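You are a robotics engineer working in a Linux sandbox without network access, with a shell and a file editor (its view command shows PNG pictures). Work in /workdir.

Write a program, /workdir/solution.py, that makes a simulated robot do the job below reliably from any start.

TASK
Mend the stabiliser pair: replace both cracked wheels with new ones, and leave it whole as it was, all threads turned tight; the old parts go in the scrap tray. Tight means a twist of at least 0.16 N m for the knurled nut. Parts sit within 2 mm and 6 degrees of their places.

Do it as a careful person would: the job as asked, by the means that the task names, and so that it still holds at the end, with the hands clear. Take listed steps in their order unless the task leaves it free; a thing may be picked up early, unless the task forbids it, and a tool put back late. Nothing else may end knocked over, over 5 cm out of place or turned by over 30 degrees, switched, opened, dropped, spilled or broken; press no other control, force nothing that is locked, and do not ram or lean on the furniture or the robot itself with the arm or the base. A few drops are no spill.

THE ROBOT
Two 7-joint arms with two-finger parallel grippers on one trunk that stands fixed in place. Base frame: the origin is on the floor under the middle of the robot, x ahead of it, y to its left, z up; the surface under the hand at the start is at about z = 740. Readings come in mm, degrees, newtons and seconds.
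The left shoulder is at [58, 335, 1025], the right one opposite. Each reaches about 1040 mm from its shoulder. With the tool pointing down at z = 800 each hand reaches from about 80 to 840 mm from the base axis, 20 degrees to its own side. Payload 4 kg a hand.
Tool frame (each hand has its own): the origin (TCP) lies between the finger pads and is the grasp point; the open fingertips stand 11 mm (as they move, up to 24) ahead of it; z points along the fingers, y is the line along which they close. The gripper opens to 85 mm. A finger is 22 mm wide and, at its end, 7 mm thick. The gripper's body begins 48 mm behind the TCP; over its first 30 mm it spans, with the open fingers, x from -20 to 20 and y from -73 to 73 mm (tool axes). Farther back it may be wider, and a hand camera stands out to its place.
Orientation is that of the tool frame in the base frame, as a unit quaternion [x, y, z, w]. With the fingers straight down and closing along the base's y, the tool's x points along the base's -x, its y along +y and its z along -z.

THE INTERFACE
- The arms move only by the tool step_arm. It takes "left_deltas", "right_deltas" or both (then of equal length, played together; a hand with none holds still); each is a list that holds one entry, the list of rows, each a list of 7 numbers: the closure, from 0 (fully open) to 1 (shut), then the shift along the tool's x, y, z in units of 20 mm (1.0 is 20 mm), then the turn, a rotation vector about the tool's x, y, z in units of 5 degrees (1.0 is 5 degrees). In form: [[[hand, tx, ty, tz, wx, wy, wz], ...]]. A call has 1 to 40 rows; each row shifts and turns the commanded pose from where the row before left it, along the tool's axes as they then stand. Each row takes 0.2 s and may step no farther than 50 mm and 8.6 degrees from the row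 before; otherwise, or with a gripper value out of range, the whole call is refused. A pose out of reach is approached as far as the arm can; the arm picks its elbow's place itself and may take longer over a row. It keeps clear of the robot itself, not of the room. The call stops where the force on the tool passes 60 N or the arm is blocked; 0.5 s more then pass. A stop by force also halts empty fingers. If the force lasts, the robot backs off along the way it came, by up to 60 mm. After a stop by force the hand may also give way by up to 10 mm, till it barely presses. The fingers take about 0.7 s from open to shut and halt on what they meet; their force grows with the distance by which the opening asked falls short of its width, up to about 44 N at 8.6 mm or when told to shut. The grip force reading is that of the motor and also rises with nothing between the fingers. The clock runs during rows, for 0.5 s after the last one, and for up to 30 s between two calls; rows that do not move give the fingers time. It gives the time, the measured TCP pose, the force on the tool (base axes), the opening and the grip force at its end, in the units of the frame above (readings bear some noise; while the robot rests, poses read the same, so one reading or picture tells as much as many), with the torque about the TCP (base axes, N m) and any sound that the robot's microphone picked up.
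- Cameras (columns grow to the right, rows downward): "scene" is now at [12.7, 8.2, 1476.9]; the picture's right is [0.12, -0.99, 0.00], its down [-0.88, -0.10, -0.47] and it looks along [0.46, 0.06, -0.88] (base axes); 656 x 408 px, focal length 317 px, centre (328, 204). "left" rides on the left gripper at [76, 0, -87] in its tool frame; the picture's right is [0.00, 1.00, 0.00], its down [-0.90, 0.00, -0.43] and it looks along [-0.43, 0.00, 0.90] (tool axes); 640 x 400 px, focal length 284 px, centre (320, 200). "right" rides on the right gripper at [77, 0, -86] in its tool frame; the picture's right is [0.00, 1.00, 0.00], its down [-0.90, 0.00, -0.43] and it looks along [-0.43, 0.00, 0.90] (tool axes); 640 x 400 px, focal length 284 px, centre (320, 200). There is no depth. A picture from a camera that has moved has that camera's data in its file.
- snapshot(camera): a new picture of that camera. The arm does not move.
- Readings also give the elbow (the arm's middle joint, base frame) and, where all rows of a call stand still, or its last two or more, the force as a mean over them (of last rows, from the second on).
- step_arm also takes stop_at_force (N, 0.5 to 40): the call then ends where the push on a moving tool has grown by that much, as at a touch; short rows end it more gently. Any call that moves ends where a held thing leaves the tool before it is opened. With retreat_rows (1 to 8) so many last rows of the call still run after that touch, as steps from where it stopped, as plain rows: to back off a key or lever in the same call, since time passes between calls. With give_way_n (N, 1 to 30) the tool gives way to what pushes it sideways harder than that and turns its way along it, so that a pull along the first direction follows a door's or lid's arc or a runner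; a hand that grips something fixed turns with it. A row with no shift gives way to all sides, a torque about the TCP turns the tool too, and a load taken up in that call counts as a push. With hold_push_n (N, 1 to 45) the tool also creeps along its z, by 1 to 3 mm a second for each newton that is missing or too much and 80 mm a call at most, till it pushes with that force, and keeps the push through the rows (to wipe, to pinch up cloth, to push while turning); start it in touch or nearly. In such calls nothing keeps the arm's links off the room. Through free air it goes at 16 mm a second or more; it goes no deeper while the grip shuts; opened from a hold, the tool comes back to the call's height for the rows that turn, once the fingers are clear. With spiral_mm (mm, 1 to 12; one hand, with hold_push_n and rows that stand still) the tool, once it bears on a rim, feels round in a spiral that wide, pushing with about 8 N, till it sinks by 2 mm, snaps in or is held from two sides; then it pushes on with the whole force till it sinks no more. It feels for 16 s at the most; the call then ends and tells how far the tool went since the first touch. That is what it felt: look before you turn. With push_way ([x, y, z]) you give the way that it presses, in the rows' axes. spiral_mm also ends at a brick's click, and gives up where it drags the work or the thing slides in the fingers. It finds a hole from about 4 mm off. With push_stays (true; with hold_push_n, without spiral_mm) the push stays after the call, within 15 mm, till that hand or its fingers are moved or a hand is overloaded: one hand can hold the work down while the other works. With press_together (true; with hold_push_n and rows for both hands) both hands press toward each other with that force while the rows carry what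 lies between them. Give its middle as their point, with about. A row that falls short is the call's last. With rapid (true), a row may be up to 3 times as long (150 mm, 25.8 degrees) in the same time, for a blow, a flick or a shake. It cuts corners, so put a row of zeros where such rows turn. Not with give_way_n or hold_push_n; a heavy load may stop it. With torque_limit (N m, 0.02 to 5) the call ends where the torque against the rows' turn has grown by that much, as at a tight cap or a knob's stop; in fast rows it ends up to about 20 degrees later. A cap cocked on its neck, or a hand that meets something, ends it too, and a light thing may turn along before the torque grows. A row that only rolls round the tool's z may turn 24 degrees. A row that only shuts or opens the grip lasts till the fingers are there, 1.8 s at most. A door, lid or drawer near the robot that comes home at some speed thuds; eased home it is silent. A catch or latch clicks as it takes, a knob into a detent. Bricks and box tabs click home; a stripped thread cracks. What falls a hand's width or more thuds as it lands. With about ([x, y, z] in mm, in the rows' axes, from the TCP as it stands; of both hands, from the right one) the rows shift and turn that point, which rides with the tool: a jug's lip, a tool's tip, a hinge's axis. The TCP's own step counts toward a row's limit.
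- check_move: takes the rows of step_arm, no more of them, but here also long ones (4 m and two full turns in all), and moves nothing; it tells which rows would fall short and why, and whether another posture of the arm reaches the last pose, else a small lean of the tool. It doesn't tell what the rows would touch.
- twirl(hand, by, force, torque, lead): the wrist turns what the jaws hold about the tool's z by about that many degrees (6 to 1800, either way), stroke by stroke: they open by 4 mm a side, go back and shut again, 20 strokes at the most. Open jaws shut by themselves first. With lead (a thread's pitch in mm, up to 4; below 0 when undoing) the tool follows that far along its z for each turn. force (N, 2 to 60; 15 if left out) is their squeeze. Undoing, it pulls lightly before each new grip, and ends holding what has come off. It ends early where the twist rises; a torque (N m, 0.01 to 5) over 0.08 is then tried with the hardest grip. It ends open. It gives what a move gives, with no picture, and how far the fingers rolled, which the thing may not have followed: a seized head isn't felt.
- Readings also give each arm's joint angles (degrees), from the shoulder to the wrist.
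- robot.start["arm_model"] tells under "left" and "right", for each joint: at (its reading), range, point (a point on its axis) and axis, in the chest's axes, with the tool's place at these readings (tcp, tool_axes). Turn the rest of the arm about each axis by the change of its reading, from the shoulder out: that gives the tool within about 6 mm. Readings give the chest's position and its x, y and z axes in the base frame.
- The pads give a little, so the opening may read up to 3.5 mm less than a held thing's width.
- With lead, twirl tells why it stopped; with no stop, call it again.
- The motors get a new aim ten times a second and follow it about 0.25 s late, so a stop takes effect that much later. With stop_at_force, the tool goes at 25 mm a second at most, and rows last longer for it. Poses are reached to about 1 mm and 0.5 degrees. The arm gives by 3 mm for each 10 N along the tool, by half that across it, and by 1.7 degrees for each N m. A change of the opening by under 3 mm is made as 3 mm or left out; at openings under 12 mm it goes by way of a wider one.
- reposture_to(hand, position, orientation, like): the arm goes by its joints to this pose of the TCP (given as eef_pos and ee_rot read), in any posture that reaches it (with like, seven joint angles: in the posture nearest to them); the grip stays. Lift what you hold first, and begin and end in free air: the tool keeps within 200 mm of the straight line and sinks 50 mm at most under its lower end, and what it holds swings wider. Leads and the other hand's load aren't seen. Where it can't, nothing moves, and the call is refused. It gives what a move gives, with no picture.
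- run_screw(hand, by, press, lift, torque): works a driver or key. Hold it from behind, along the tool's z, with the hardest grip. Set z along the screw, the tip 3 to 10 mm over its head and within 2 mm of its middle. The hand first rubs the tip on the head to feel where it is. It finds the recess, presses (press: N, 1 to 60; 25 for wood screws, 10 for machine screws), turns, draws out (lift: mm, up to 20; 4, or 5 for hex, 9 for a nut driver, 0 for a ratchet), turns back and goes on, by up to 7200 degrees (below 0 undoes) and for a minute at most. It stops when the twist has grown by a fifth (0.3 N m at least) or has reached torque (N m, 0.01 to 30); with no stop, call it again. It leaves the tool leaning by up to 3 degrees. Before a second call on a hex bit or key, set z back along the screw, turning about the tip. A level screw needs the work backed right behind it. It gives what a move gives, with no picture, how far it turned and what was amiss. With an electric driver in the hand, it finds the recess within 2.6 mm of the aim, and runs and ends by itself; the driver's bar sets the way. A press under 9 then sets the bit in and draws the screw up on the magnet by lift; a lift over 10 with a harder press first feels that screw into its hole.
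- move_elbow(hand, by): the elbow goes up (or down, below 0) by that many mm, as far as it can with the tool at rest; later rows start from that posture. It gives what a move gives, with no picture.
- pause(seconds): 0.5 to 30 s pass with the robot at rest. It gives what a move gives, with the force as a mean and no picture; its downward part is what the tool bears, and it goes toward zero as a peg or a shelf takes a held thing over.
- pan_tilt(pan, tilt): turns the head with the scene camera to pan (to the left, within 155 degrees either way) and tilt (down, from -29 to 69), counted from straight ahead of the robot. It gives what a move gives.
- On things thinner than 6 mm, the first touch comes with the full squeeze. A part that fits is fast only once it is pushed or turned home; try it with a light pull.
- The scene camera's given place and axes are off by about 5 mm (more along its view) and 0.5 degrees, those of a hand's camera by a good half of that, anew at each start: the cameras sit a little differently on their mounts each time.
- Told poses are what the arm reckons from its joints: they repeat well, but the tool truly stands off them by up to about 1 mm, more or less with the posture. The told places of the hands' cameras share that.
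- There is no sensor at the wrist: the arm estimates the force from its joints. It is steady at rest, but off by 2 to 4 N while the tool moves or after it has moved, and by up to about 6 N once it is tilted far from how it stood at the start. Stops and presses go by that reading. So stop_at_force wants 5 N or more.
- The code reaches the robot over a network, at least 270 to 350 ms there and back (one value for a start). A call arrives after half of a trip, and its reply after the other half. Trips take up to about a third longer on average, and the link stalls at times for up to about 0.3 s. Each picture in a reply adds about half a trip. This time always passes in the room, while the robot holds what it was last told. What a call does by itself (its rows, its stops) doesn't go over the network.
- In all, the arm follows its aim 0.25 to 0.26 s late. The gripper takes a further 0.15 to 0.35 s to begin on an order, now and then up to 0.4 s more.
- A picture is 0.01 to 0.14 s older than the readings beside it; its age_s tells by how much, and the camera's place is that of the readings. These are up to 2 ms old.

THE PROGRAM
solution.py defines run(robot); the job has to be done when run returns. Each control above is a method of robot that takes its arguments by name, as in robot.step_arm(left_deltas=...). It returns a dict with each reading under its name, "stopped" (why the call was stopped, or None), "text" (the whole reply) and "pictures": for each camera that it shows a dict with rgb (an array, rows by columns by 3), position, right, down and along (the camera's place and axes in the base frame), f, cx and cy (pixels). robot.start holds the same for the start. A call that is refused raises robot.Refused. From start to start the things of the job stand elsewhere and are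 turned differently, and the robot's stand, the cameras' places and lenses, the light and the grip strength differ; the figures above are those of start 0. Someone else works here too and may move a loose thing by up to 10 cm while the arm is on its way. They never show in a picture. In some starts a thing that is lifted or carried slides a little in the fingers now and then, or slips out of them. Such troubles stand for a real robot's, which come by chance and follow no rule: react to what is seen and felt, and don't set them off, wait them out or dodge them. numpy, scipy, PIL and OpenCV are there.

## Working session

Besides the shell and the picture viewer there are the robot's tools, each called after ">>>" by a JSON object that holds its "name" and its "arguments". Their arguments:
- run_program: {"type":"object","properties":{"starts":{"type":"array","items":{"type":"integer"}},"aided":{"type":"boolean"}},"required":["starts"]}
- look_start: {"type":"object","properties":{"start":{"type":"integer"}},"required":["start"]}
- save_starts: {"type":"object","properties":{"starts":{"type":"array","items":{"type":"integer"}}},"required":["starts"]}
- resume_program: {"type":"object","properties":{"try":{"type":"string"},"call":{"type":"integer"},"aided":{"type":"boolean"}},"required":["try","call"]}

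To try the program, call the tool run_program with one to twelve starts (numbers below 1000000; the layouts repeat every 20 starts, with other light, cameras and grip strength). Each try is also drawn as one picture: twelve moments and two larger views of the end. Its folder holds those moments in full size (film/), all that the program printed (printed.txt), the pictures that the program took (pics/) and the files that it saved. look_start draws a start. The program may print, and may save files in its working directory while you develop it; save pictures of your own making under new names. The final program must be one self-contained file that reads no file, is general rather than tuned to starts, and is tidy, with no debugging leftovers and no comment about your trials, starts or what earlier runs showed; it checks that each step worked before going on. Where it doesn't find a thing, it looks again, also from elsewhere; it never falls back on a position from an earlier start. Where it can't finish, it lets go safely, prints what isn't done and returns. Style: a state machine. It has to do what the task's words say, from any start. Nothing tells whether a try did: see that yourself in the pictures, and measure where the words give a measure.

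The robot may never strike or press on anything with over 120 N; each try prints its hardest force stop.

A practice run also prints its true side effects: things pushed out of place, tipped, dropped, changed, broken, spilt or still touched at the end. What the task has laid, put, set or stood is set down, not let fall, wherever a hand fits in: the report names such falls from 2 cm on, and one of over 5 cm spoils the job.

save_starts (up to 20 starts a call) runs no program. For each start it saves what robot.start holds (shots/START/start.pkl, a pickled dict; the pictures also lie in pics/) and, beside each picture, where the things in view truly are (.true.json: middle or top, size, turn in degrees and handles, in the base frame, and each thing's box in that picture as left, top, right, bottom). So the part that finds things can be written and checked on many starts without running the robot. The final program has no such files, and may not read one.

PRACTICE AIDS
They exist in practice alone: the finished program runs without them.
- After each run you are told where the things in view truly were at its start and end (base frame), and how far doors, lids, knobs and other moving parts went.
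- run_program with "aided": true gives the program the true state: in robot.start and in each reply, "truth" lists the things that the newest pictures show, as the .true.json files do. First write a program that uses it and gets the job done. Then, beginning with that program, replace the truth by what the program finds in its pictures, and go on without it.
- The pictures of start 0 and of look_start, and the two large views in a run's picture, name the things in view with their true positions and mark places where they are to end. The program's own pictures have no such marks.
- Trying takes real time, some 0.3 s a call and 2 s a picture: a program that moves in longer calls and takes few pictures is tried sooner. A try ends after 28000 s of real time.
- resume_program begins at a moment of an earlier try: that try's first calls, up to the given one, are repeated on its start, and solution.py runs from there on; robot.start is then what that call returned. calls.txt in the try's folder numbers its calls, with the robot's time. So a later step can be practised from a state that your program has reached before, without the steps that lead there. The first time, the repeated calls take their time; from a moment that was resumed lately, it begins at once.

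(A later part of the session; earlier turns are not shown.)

View /workdir/w/sc0.png

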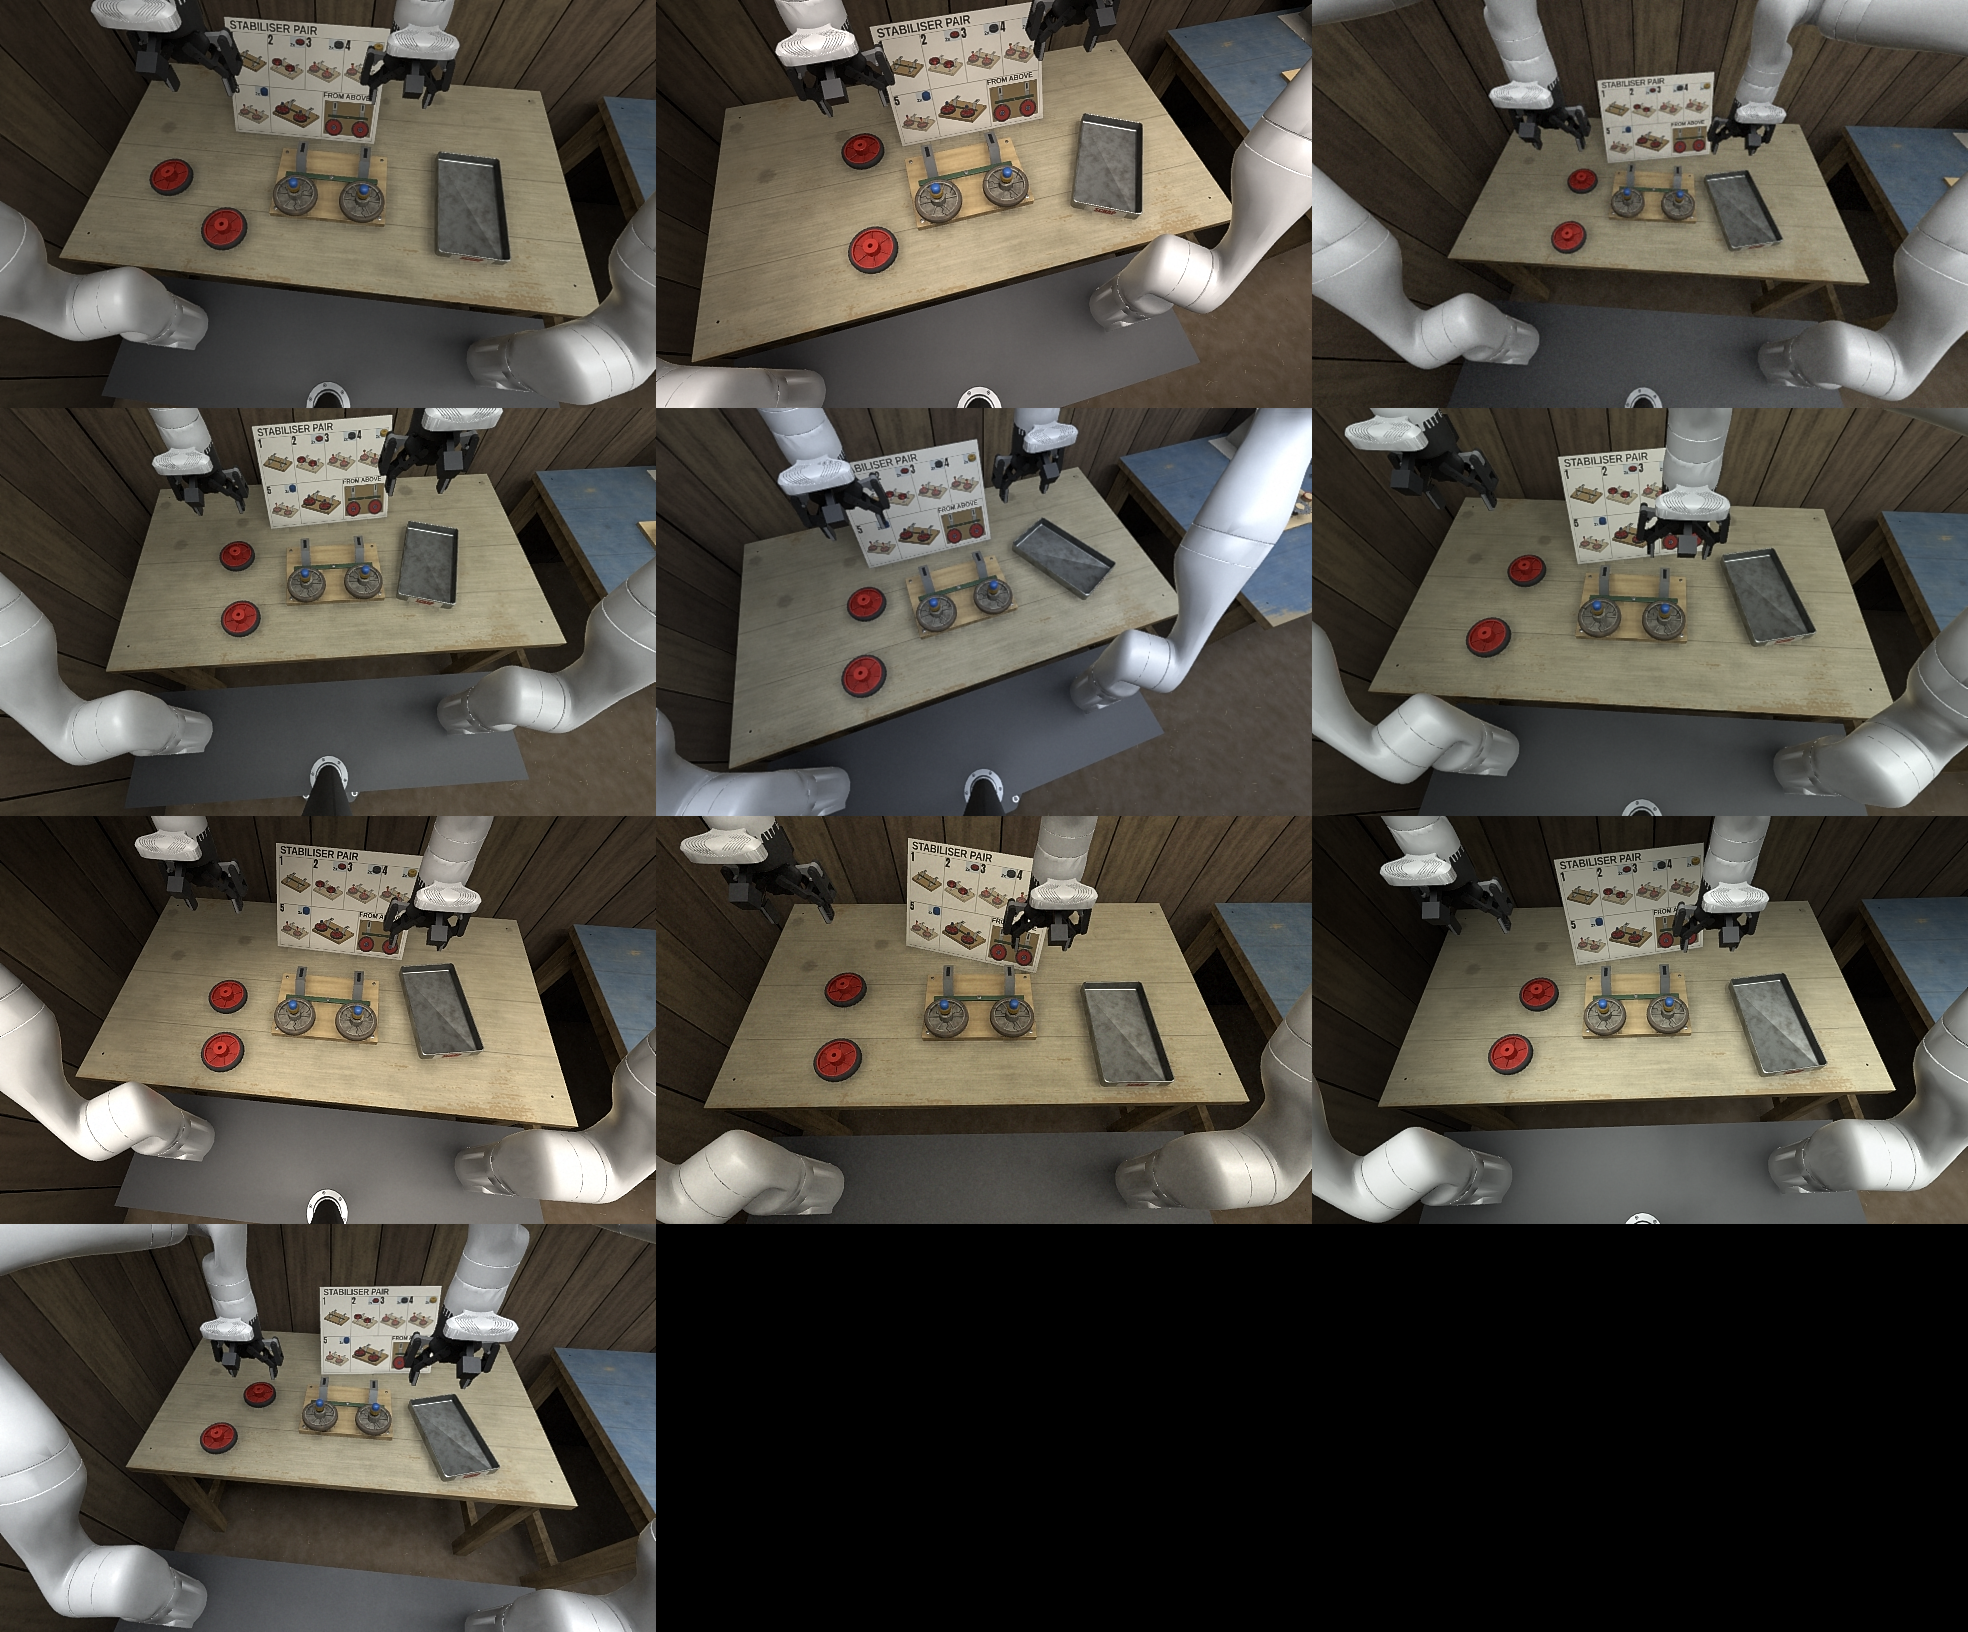

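View /workdir/w/sc1.png

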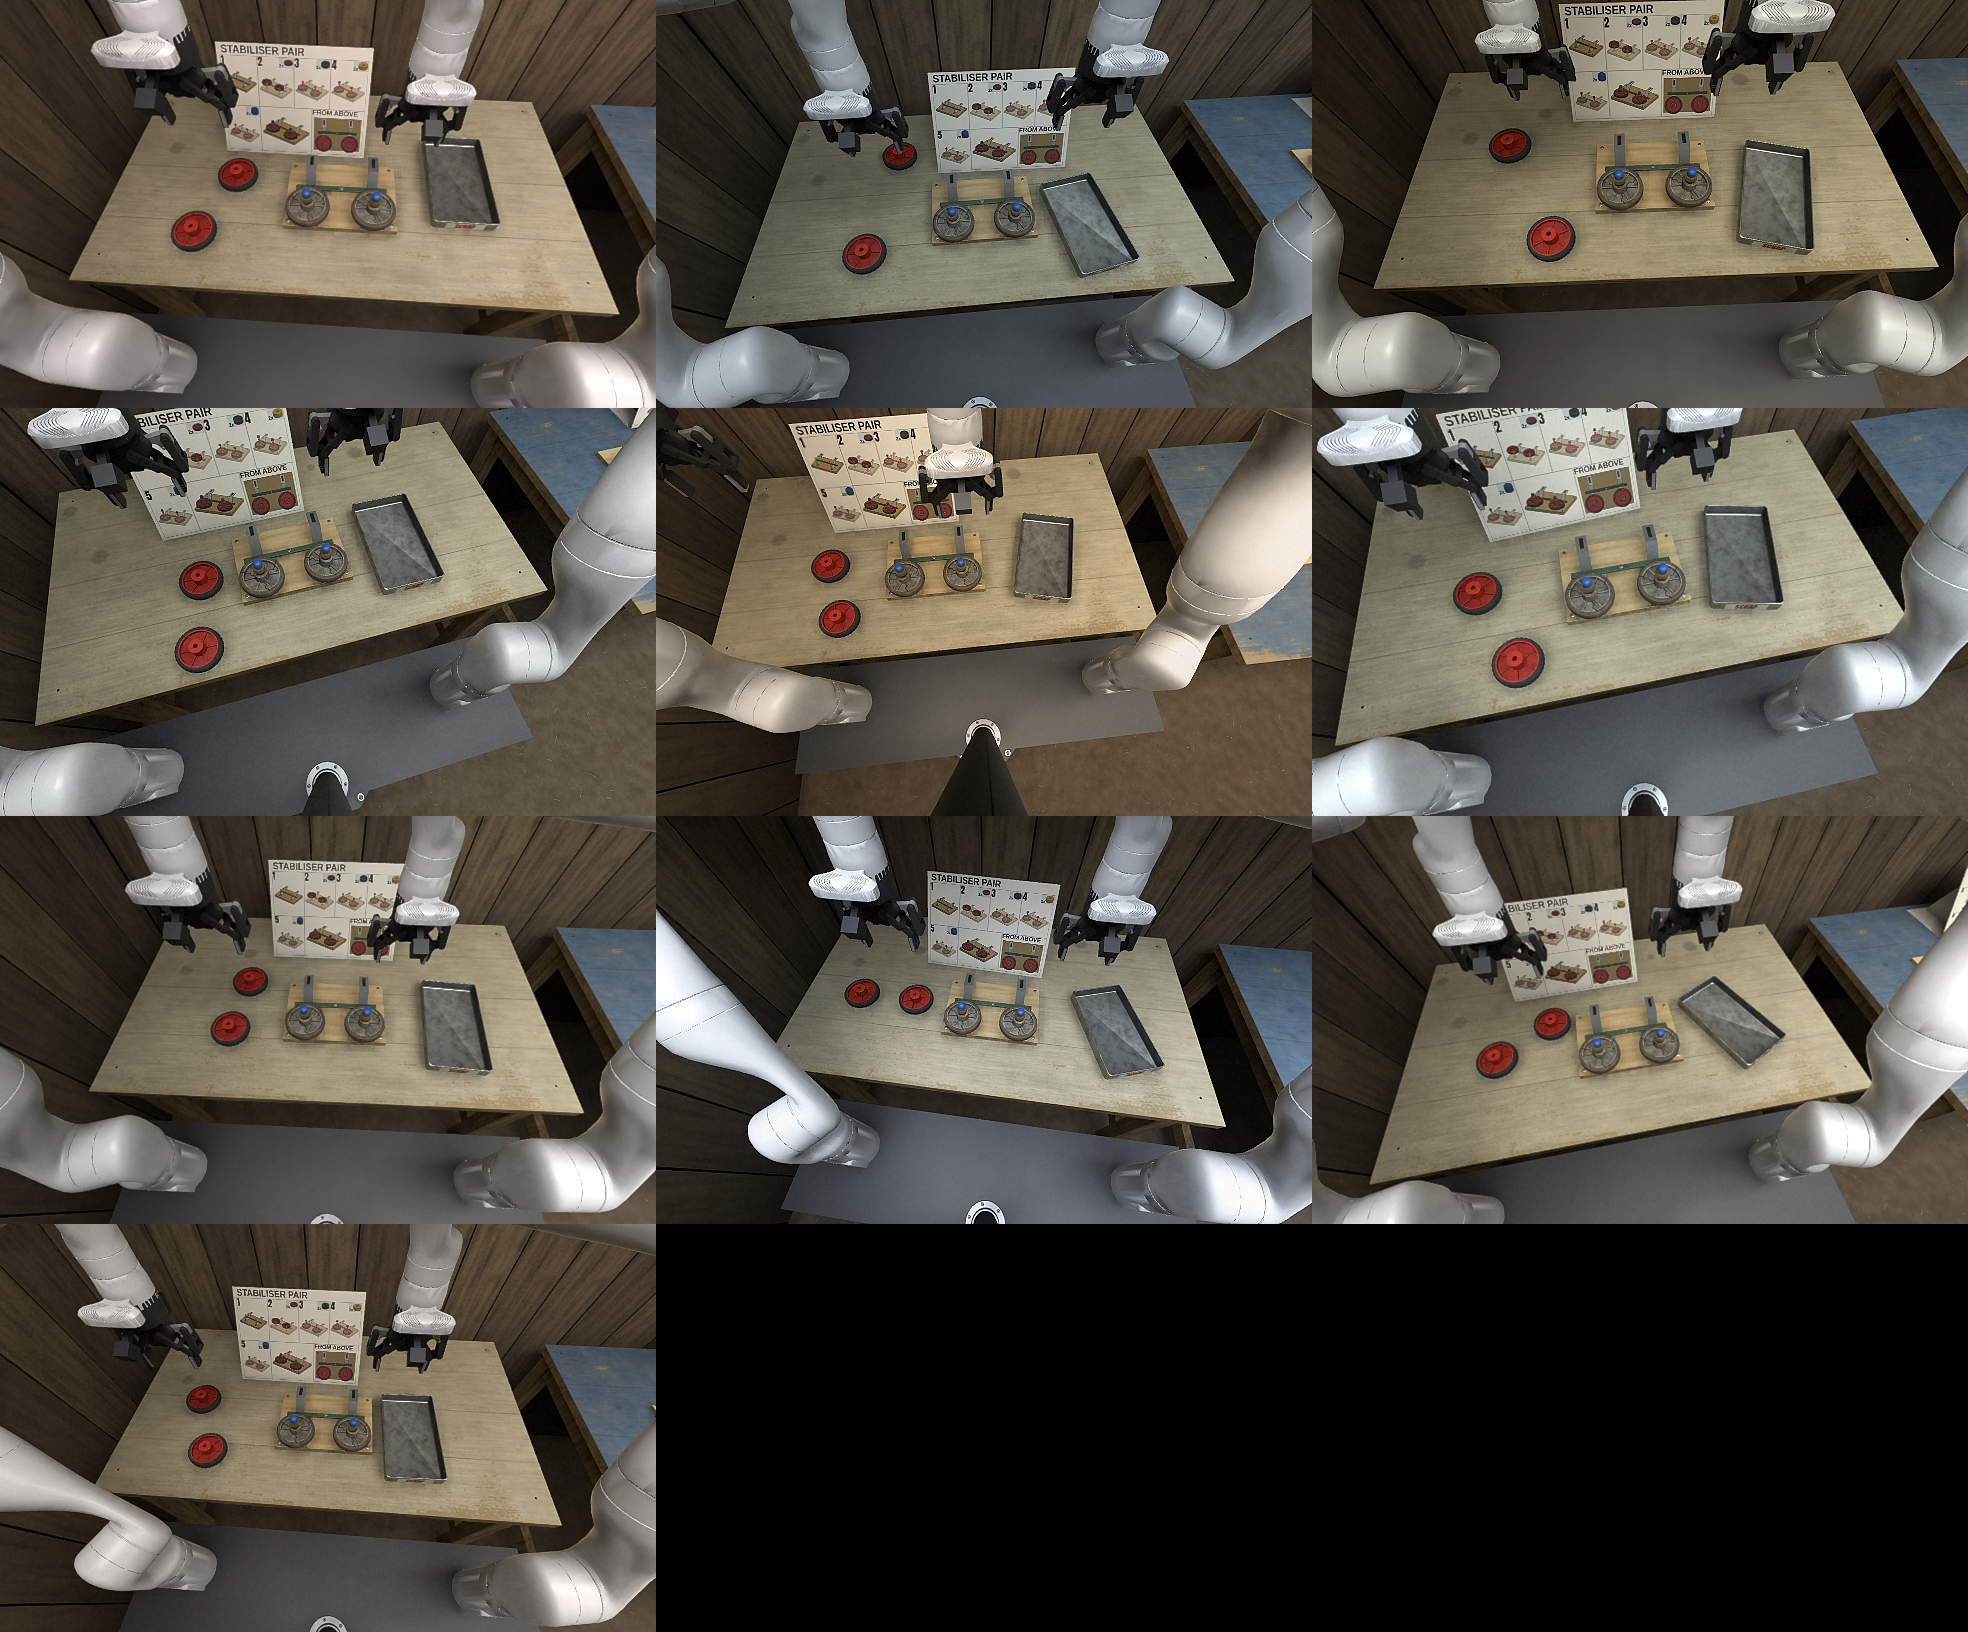

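```bash
cd /workdir && cat > w/base.py <<'E'
import numpy as np, cv2, pickle, os
from scipy.spatial.transform import Rotation as Rot
DOWN = np.diag([-1.0, 1.0, -1.0])
def Rz(d): return Rot.from_euler('z', d, degrees=True).as_matrix()
def Ry(d): return Rot.from_euler('y', d, degrees=True).as_matrix()
def Rx(d): return Rot.from_euler('x', d, degrees=True).as_matrix()
class H:
    def __init__(s, robot, side):
        s.r=robot; s.side=side; s.last=robot.start; s.c=1-robot.start[side+'_grip_width']/85.1; s.c=min(1,max(0,s.c))
    @property
    def p(s): return np.array(s.last[s.side+'_eef_pos'],float)
    @property
    def R(s): return Rot.from_quat(s.last[s.side+'_ee_rot']).as_matrix()
    @property
    def F(s): return np.array(s.last[s.side+'_wrist_force'],float)
    @property
    def w(s): return s.last[s.side+'_grip_width']
    def show(s,tag=''):
        l=s.last; d=s.side
        print(tag, 't',l['time_s'],'p',l[d+'_eef_pos'],'rv',np.round(Rot.from_matrix(s.R@DOWN.T).as_rotvec(degrees=True),1),'F',l[d+'_wrist_force'],'T',l[d+'_torque'],'w',l[d+'_grip_width'],l[d+'_gripper_force'],'q',l[d+'_joint angles'],'stop',l['stopped'], 'snd', [v for k,v in l.items() if 'sound' in k or 'heard' in k])
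    def rows(s,p,R,c,step=40,ang=8,p0=None,R0=None):
        p0=s.p if p0 is None else p0; R0=s.R if R0 is None else R0
        rv=Rot.from_matrix(R0.T@R).as_rotvec(degrees=True)
        n=int(max(1,np.ceil(np.linalg.norm(p-p0)/step),np.ceil(np.linalg.norm(rv)/ang)))
        out=[]; Rc=R0
        for i in range(n):
            d=Rc.T@((p-p0)/n)
            out.append([c,*(d/20),*(rv/n/5)])
            Rc=Rc@Rot.from_rotvec(rv/n,degrees=True).as_matrix()
        return [[float(v) for v in r] for r in out]
    def step(s,rows,**k):
        s.last=s.r.step_arm(**{s.side+'_deltas':[rows]},**k); s.c=rows[-1][0]; return s.last
    def go(s,p=None,R=None,c=None,step=40,ang=8,hold=0,**k):
        p=s.p if p is None else np.array(p,float); R=s.R if R is None else R; c=s.c if c is None else c
        rows=s.rows(p,R,c,step,ang)+[[c,0,0,0,0,0,0]]*hold
        while rows:
            s.step(rows[:40],**k); rows=rows[40:]
            if s.last['stopped']: break
        return s.last
    def grip(s,w,n=1):
        c=float(np.clip(1-w/85.0,0,1)); return s.step([[c,0,0,0,0,0,0]]*n)
    def snap(s,name=None,cam=None):
        r=s.r.snapshot(camera=cam or s.side); pic=r['pictures'][cam or s.side]
        if name:
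            pickle.dump((pic,{k:v for k,v in r.items() if k!='pictures'}),open(name+'.pkl','wb'))
            cv2.imwrite(name+'.png',pic['rgb'][:,:,::-1])
        return pic
def truth(rep,name):
    t=rep['truth']; t=t['things'] if isinstance(t,dict) else t
    return [x for x in t if x['name']==name and 'centre' in x]
E
cat > w/e1.py <<'E'
def run(robot):
    L=H(robot,'left'); R=H(robot,'right')
    print(robot.start['truth'])
    R.go([400,-330,1080],DOWN); R.show(); print(R.last['text']); print(R.last.keys(), R.last['pictures'].keys())
    L.last=R.last
    # leaflet
    L.go([560,147,1020],Ry(-35)@DOWN); L.show(); L.snap('leaf')
    L.go([580,50,1020],Ry(-35)@DOWN); L.show(); L.snap('leaf2')
    L.go([600,240,1020],Ry(-35)@DOWN); L.show(); L.snap('leaf3')
    L.go([395,135,1000],DOWN); 
    L.go([395,135,900],DOWN); L.show(); L.snap('top900')
    L.go([395,135,850],DOWN); L.show(); L.snap('top850')
    L.go([395,135,920],DOWN);
    L.go([330,135,880],Ry(-40)@DOWN); L.show(); L.snap('side')
    L.go([360,135,830+20],Ry(-40)@DOWN); L.show(); L.snap('side2')
    L.go([330,135,950],DOWN);
    L.go([298,306,950],DOWN);
    L.go([298,306,830],DOWN);L.show(); L.snap('new')
    L.go([298,306,790],DOWN);L.show(); L.snap('new2')
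    L.go([260,306,810],Ry(-40)@DOWN);L.show(); L.snap('new3')
    L.go([298,306,1000],DOWN)
E
cat w/base.py w/e1.py > solution.py
```

```text
(no output)
```

>>> {"name": "run_program", "arguments": {"starts": [0], "aided": true}}

```text
start 0: the program ran to its end; ended at 38 s after 26 calls; force stops 0; side effects: none; picture: runs/002_start0/film.png
truly, at the start (base frame, mm): new red wheel middle [298.0, 306.0, 760.0], turned -97.0 degrees; axle collar middle [395.0, 135.0, 821.0], turned -90.0 degrees; new red wheel middle [433.0, 492.0, 760.0], turned -118.0 degrees; axle collar middle [395.0, -35.0, 821.0], turned -90.0 degrees; knurled nut middle [395.0, 135.0, 832.0], turned -90.0 degrees; end cap middle [395.0, 135.0, 848.0], turned -90.0 degrees; knurled nut middle [395.0, -35.0, 832.0], turned -90.0 degrees; end cap middle [395.0, -35.0, 848.0], turned -90.0 degrees; cracked wheel middle [395.0, 135.0, 796.0], turned -90.0 degrees; cracked wheel middle [395.0, -35.0, 796.0], turned -90.0 degrees; scrap tray top [432.0, -317.0, 744.0], turned -93.0 degrees; scrap tray middle [432.0, -317.0, 758.0], turned -93.0 degrees; leaflet middle [713.0, 147.0, 873.0], turned -90.0 degrees
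truly, at the end (base frame, mm): new red wheel middle [298.0, 306.0, 760.0], turned -97.0 degrees; new red wheel middle [433.0, 492.0, 760.0], turned -118.0 degrees; axle collar middle [395.0, -35.0, 821.0], turned -90.0 degrees; knurled nut middle [395.0, 135.0, 832.0], turned -90.0 degrees; end cap middle [395.0, 135.0, 848.0], turned -90.0 degrees; knurled nut middle [395.0, -35.0, 832.0], turned -90.0 degrees; end cap middle [395.0, -35.0, 848.0], turned -90.0 degrees; cracked wheel middle [395.0, 135.0, 796.0], turned -90.0 degrees; cracked wheel middle [395.0, -35.0, 796.0], turned -90.0 degrees; scrap tray top [432.0, -317.0, 744.0], turned -93.0 degrees; scrap tray middle [432.0, -317.0, 758.0], turned -93.0 degrees
width: 85.1
right_gripper_force: 0.1
right_joint angles: [-36.3, 6.7, -40.3, 94.9, 4.3, 80.0, 175.3]
right_elbow: [92.1, -362.1, 1443.1]
right joints allow a turn about the tool's z of: [350.0, 0.0]
chest position: [0.0, -0.0, 1024.8]
chest axes: [[1.0, 0.0, 0.0], [0.0, 1.0, 0.0], [0.0, 0.0, 1.0]]
head pan, tilt: [6.8, 62.2]
dict_keys(['stopped', 'text', 'time_s', 'left_eef_pos', 'left_ee_rot', 'left_wrist_force', 'left_torque', 'left_grip_width', 'left_gripper_force', 'left_joint angles', 'left_elbow', 'right_eef_pos', 'right_ee_rot', 'right_wrist_force', 'right_torque', 'right_grip_width', 'right_gripper_force', 'right_joint angles', 'right_elbow', "right joints allow a turn about the tool's z of", 'chest position', 'chest axes', 'head pan, tilt', 'truth', 'pictures']) dict_keys([])
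 t 4.8 p [559.9, 147.6, 1019.7] rv [  0.1 -34.8   0.2] F [0.6, -0.7, -2.9] T [0.1, -0.14, 0.1] w 85.1 0.0 q [13.4, 15.1, -19.9, 106.1, 41.0, 35.6, 119.6] stop None snd []
 t 7.4 p [579.8, 50.8, 1020.0] rv [ -0.1 -35.5  -0.2] F [-1.3, -0.7, -0.6] T [0.16, -0.19, 0.21] w 85.1 0.0 q [25.2, 23.8, -19.8, 94.1, 46.2, 44.4, 110.0] stop None snd []
 t 10.4 p [599.7, 238.4, 1020.1] rv [  0.1 -34.8   0. ] F [-1.2, 0.3, 0.0] T [0.11, -0.12, 0.12] w 85.1 0.1 q [-5.1, 16.0, -24.1, 105.4, 32.9, 29.9, 139.3] stop None snd []
 t 15.1 p [394.3, 134.6, 899.9] rv [ 0.2  0.1 -0.2] F [-0.8, -0.8, 0.7] T [0.09, -0.09, 0.07] w 85.1 0.1 q [6.7, 24.9, -31.9, 109.2, 16.8, 50.8, 133.2] stop None snd []
 t 16.7 p [394.8, 135.6, 850.0] rv [ 0.2  0.  -0.2] F [-0.2, -2.8, -0.8] T [0.43, -0.09, 0.09] w 85.1 0.0 q [9.1, 29.9, -29.1, 113.2, 21.3, 42.3, 129.3] stop None snd []
 t 21.4 p [335.8, 135.3, 883.5] rv [  0.  -36.5   0. ] F [0.0, 0.1, -1.2] T [0.12, -0.2, 0.1] w 85.1 0.1 q [51.3, 16.7, -16.0, 144.9, 87.7, 37.5, 32.9] stop None snd []
 t 26.1 p [355.0, 133.9, 858.8] rv [  0.2 -38.9   0.1] F [-1.4, -1.2, -0.9] T [0.25, -0.26, 0.23] w 85.1 0.1 q [13.6, 62.6, -86.0, 145.2, 92.1, 101.4, 23.2] stop None snd []
 t 31.8 p [297.9, 305.0, 830.0] rv [ 0.  -0.1 -0.3] F [0.5, -1.1, 0.6] T [0.2, 0.12, 0.07] w 85.1 0.0 q [-41.4, 78.4, -109.5, 139.6, 67.8, 93.4, 79.4] stop None snd []
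 t 33.5 p [298.2, 306.9, 789.8] rv [0.  0.5 0.1] F [-1.7, -1.4, 0.0] T [0.18, -0.19, 0.05] w 85.1 0.0 q [-41.0, 83.6, -102.8, 141.8, 75.6, 92.7, 78.0] stop None snd []
 t 35.9 p [296.6, 306.3, 792.6] rv [ 0.  -3.1  0.3] F [-0.8, -1.1, 1.3] T [0.19, -0.14, 0.14] w 85.1 0.0 q [-43.4, 62.2, -86.3, 145.2, 79.5, 65.9, 80.4] stop None snd []
```

```bash
cd /workdir && ls runs/002_start0 runs/002_start0/*/; cat runs/002_start0/calls.txt | cut -c1-200; head -c 5000 runs/002_start0/printed.txt | tail -c 2500; cd runs/002_start0; python3 -c "
from PIL import Image
def mk(ns,out,s=1.5):
    W,Hh=int(640*s),int(400*s)
    im=Image.new('RGB',(W*2,Hh*((len(ns)+1)//2)))
    for i,n in enumerate(ns): im.paste(Image.open(n+'.png').resize((W,Hh),Image.LANCZOS),(W*(i%2),Hh*(i//2)))
    im.save(out)
Image.open('leaf.png').rotate(180).resize((1600,1000),Image.LANCZOS).save('/workdir/w/a.png')
mk(['top900','top850','side','side2','new','new2'],'/workdir/w/b.png')
"
```

```text
runs/002_start0:
calls.txt
film
film.png
leaf.pkl
leaf.png
leaf2.pkl
leaf2.png
leaf3.pkl
leaf3.png
new.pkl
new.png
new2.pkl
new2.png
new3.pkl
new3.png
pics
printed.txt
side.pkl
side.png
side2.pkl
side2.png
solution.py
top850.pkl
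top850.png
top900.pkl
top900.png

runs/002_start0/film/:
00_0s.png
01_5s.png
02_5s.png
03_10s.png
04_17s.png
05_17s.png
06_22s.png
07_22s.png
08_28s.png
09_34s.png
10_34s.png
11_38s.png

runs/002_start0/pics/:
000_left.json
000_left.png
000_right.json
000_right.png
000_scene.json
000_scene.png
003_left.json
003_left.png
006_left.json
006_left.png
009_left.json
009_left.png
012_left.json
012_left.png
015_left.json
015_left.png
018_left.json
018_left.png
021_left.json
021_left.png
026_left.json
026_left.png
028_left.json
028_left.png
031_left.json
031_left.png
1 2.8 s step_arm
2 4.8 s step_arm
3 5.1 s snapshot
4 7.4 s step_arm
5 7.7 s snapshot
6 10.4 s step_arm
7 10.7 s snapshot
8 13.7 s step_arm
9 15.1 s step_arm
10 15.3 s snapshot
11 16.7 s step_arm
12 17.0 s snapshot
13 18.4 s step_arm
14 21.4 s step_arm
15 21.7 s snapshot
16 26.1 s step_arm
17 26.4 s snapshot
18 28.5 s step_arm
19 30.4 s step_arm
20 31.8 s step_arm
21 32.1 s snapshot
22 33.5 s step_arm
23 33.9 s snapshot
24 35.9 s step_arm
25 36.1 s snapshot
26 38.3 s step_arm
width: 85.1
right_gripper_force: 0.1
right_joint angles: [-36.3, 6.7, -40.3, 94.9, 4.3, 80.0, 175.3]
right_elbow: [92.1, -362.1, 1443.1]
right joints allow a turn about the tool's z of: [350.0, 0.0]
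chest position: [0.0, -0.0, 1024.8]
chest axes: [[1.0, 0.0, 0.0], [0.0, 1.0, 0.0], [0.0, 0.0, 1.0]]
head pan, tilt: [6.8, 62.2]
dict_keys(['stopped', 'text', 'time_s', 'left_eef_pos', 'left_ee_rot', 'left_wrist_force', 'left_torque', 'left_grip_width', 'left_gripper_force', 'left_joint angles', 'left_elbow', 'right_eef_pos', 'right_ee_rot', 'right_wrist_force', 'right_torque', 'right_grip_width', 'right_gripper_force', 'right_joint angles', 'right_elbow', "right joints allow a turn about the tool's z of", 'chest position', 'chest axes', 'head pan, tilt', 'truth', 'pictures']) dict_keys([])
 t 4.8 p [559.9, 147.6, 1019.7] rv [  0.1 -34.8   0.2] F [0.6, -0.7, -2.9] T [0.1, -0.14, 0.1] w 85.1 0.0 q [13.4, 15.1, -19.9, 106.1, 41.0, 35.6, 119.6] stop None snd []
 t 7.4 p [579.8, 50.8, 1020.0] rv [ -0.1 -35.5  -0.2] F [-1.3, -0.7, -0.6] T [0.16, -0.19, 0.21] w 85.1 0.0 q [25.2, 23.8, -19.8, 94.1, 46.2, 44.4, 110.0] stop None snd []
 t 10.4 p [599.7, 238.4, 1020.1] rv [  0.1 -34.8   0. ] F [-1.2, 0.3, 0.0] T [0.11, -0.12, 0.12] w 85.1 0.1 q [-5.1, 16.0, -24.1, 105.4, 32.9, 29.9, 139.3] stop None snd []
 t 15.1 p [394.3, 134.6, 899.9] rv [ 0.2  0.1 -0.2] F [-0.8, -0.8, 0.7] T [0.09, -0.09, 0.07] w 85.1 0.1 q [6.7, 24.9, -31.9, 109.2, 16.8, 50.8, 133.2] stop None snd []
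 t 16.7 p [394.8, 135.6, 850.0] rv [ 0.2  0.  -0.2] F [-0.2, -2.8, -0.8] T [0.43, -0.09, 0.09] w 85.1 0.0 q [9.1, 29.9, -29.1, 113.2, 21.3, 42.3, 129.3] stop None snd []
 t 21.4 p [335.8, 135.3, 883.5] rv [  0.  -36.5   0. ] F [0.0, 0.1, -1.2] T [0.12, -0.2, 0.1] w 85.1 0.1 q [51.3, 16.7, -16.0, 144.9, 87.7, 37.5, 32.9] stop None snd []
 t 26.1 p [355.0, 133.9, 858.8] rv [  0.2 -38.9   0.1] F [-1.4, -1.2, -0.9] T [0.25, -0.26, 0.23] w 85.1 0.1 q [13.6, 62.6, -86.0, 145.2, 92.1, 101.4, 23.2] stop None snd []
 t 31.8 p [297.9, 305.0, 830.0] rv [ 0.  -0.1 -0.3] F [0.5, -1.1, 0.6] T [0.2, 0.12, 0.07] w 85.1 0.0 q [-41.4, 78.4, -109.5, 139.6, 67.8, 93.4, 79.4] stop None snd []
 t 33.5 p [298.2, 306.9, 789.8] rv [0.  0.5 0.1] F [-1.7, -1.4, 0.0] T [0.18, -0.19, 0.05] w 85.1 0.0 q [-41.0, 83.6, -102.8, 141.8, 75.6, 92.7, 78.0] stop None snd []
 t 35.9 p [296.6, 306.3, 792.6] rv [ 0.  -3.1  0.3] F [-0.8, -1.1, 1.3] T [0.19, -0.14, 0.14] w 85.1 0.0 q [-43.4, 62.2, -86.3, 145.2, 79.5, 65.9, 80.4] stop None snd []
```

View /workdir/w/a.png

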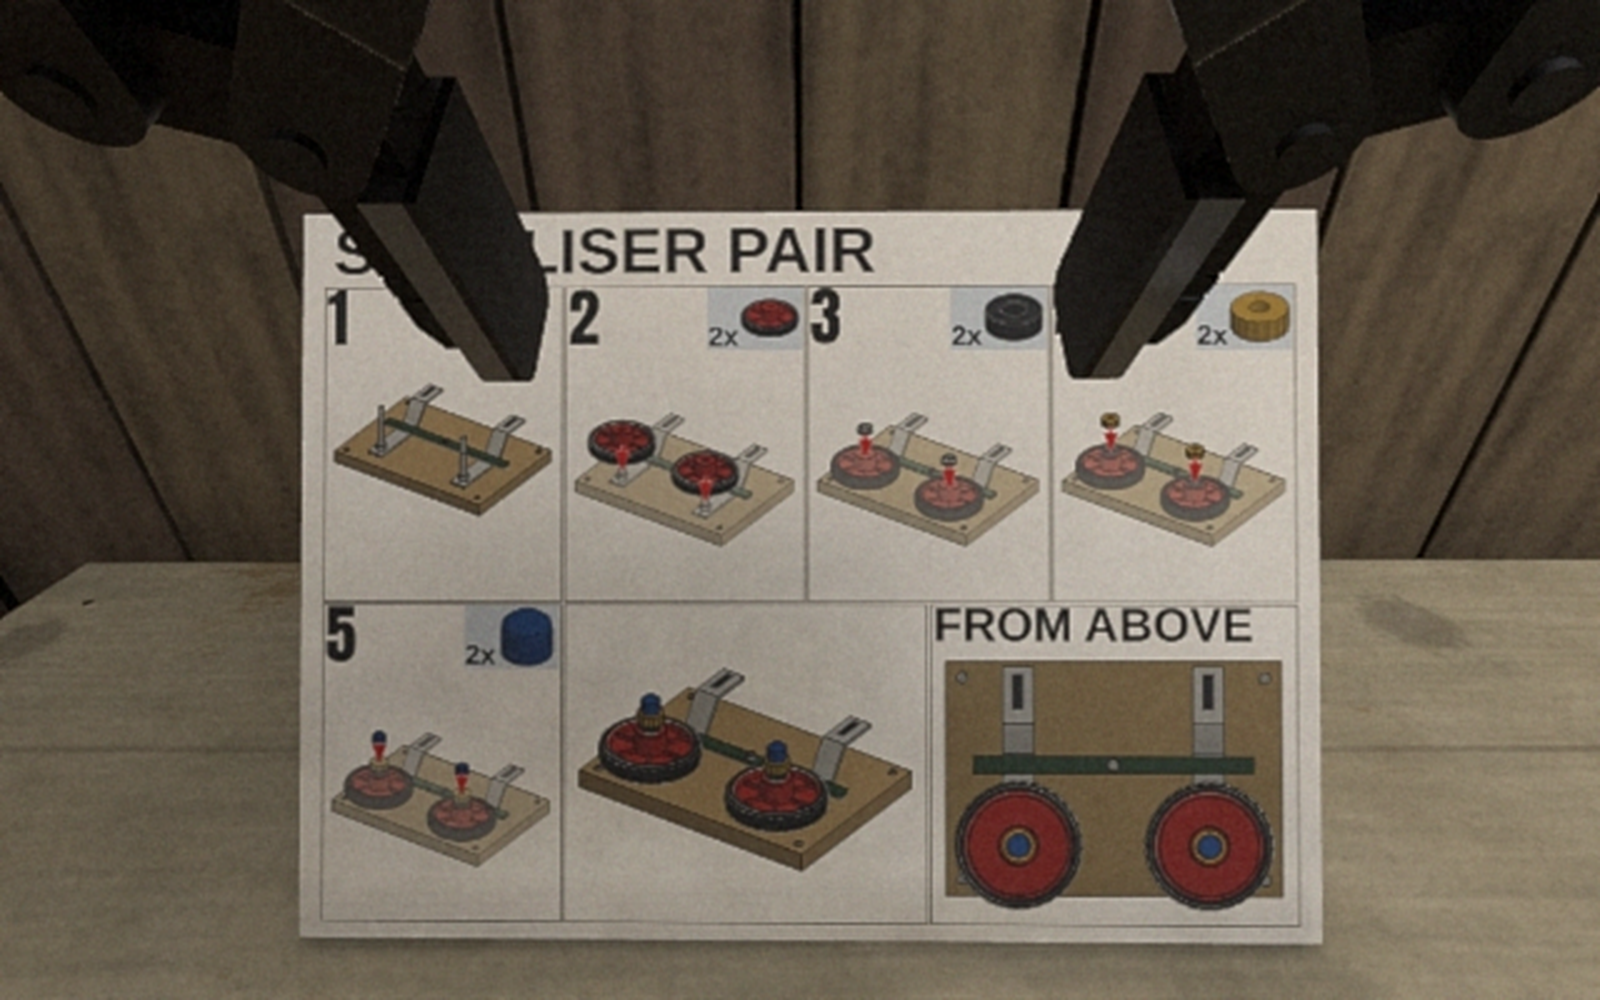

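View /workdir/w/b.png

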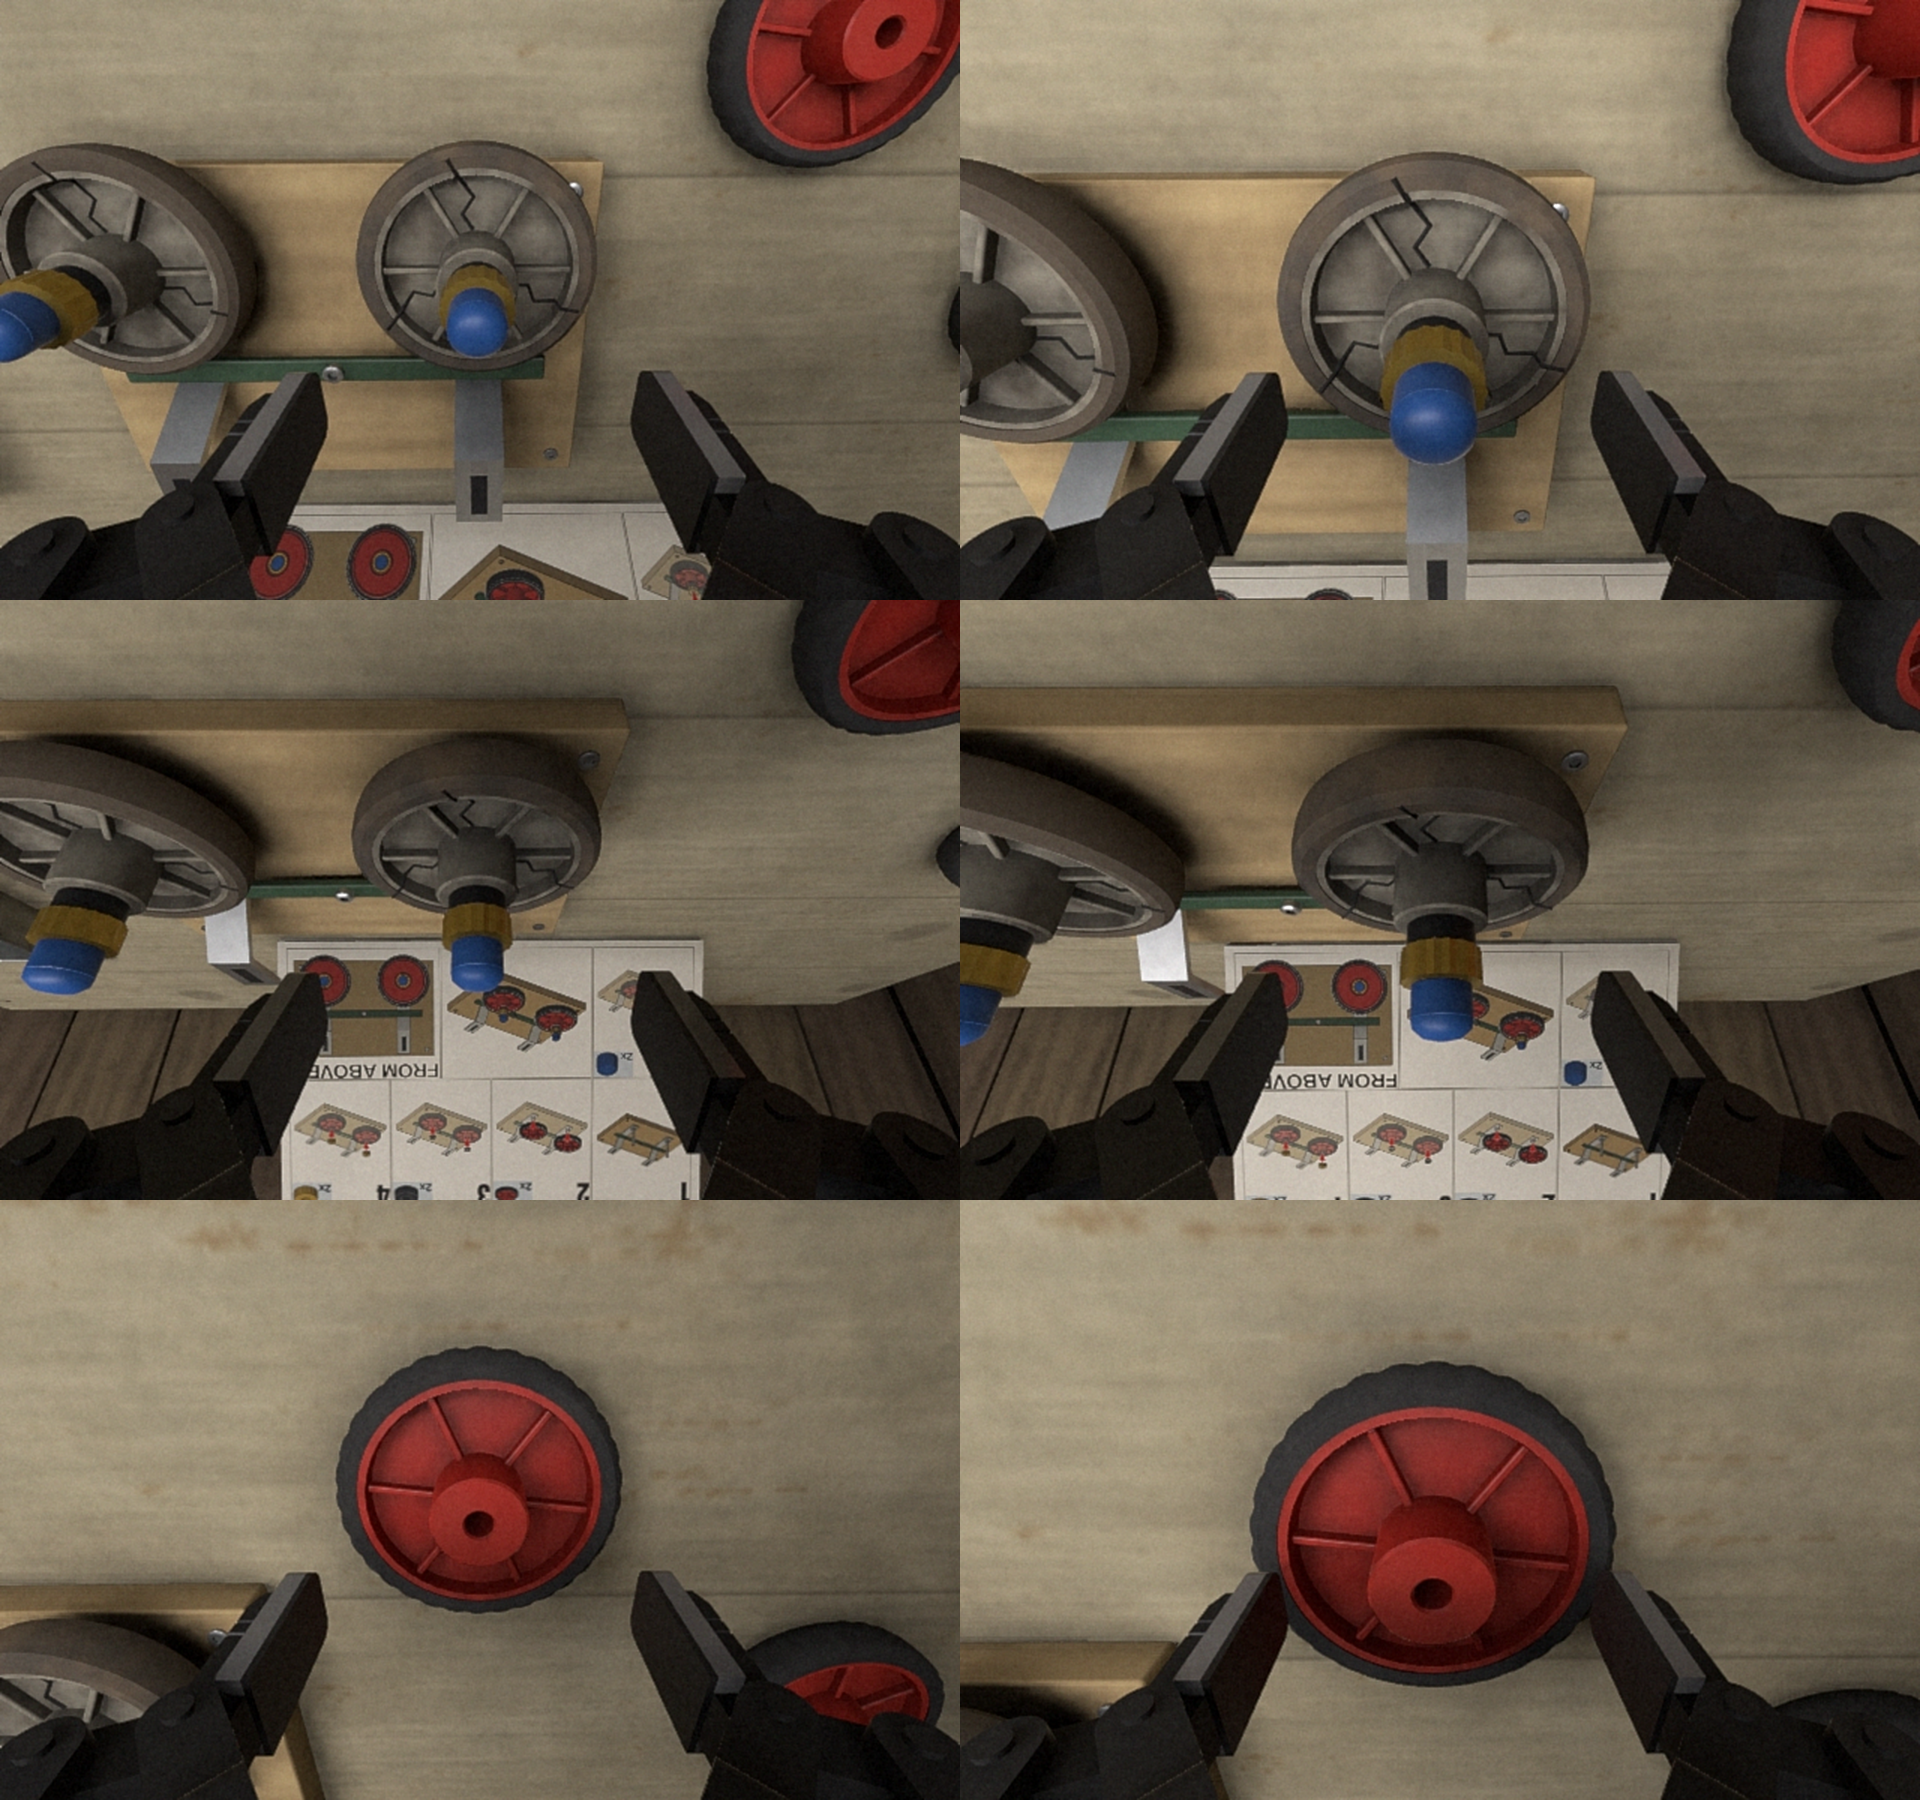

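```bash
cd /workdir && cat >> w/base.py <<'E'
def tr(rep,names=('end cap','knurled nut','axle collar','cracked wheel','new red wheel')):
    t=rep.get('truth',[]); t=t['things'] if isinstance(t,dict) else t
    print('   TRUTH',[(x['name'][-6:],x['centre'],x['yaw'],x['tilt']) for x in t if x['name'] in names and 'centre' in x])
def extra(rep):
    print('   TEXT',[l for l in rep['text'].split('\n') if not l.startswith(('left_','right_','chest','head','time_s','truth'))])
E
cat > w/e2.py <<'E'
def run(robot):
    L=H(robot,'left'); R=H(robot,'right')
    L.go([350,420,1100],DOWN); R.last=L.last
    A=np.array([395,-35,0.])
    Q=Rz(-45)@DOWN
    R.go(A+[0,0,920],Q,c=0.45); R.show()
    R.go(A+[0,0,865],Q,step=15); R.show(); R.go(A+[0,0,865],Q); R.show(); R.snap('cap_pre')
    R.grip(0); R.show('grip'); R.snap('cap_grip')
    for i in range(8):
        R.step([[1,0,0,-0.15,0,0,0]]); R.show('pull'); extra(R.last)
    R.go(A+[0,0,910],Q); R.show(); R.snap('cap_held'); tr(R.last)
    P=np.array([270,-100,0.])
    R.go(P+[0,0,910],Q); R.go(P+[0,0,780],Q); R.show()
    R.go(P+[0,0,755],Q,step=3,stop_at_force=6); R.show('touch'); extra(R.last)
    R.grip(45); R.snap('cap_down'); R.go(P+[0,0,830],Q); R.snap('cap_parked');R.go(P+[0,0,920],Q)
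    R.go(A+[0,0,920],Q); R.go(A+[0,0,875],Q); R.snap('axle_nut')
    R.go(A+[0,0,851.5],Q,step=10); R.go(A+[0,0,851.5],Q); R.show(); R.snap('nut_pre')
    for i in range(4):
        R.last=robot.twirl(hand='right',by=-360,force=30,lead=-1.5); R.show('twirl'); extra(R.last)
        r=robot.snapshot(camera='right'); tr(r,('knurled nut',))
E
cat w/base.py w/e2.py > solution.py
```

```text
(no output)
```

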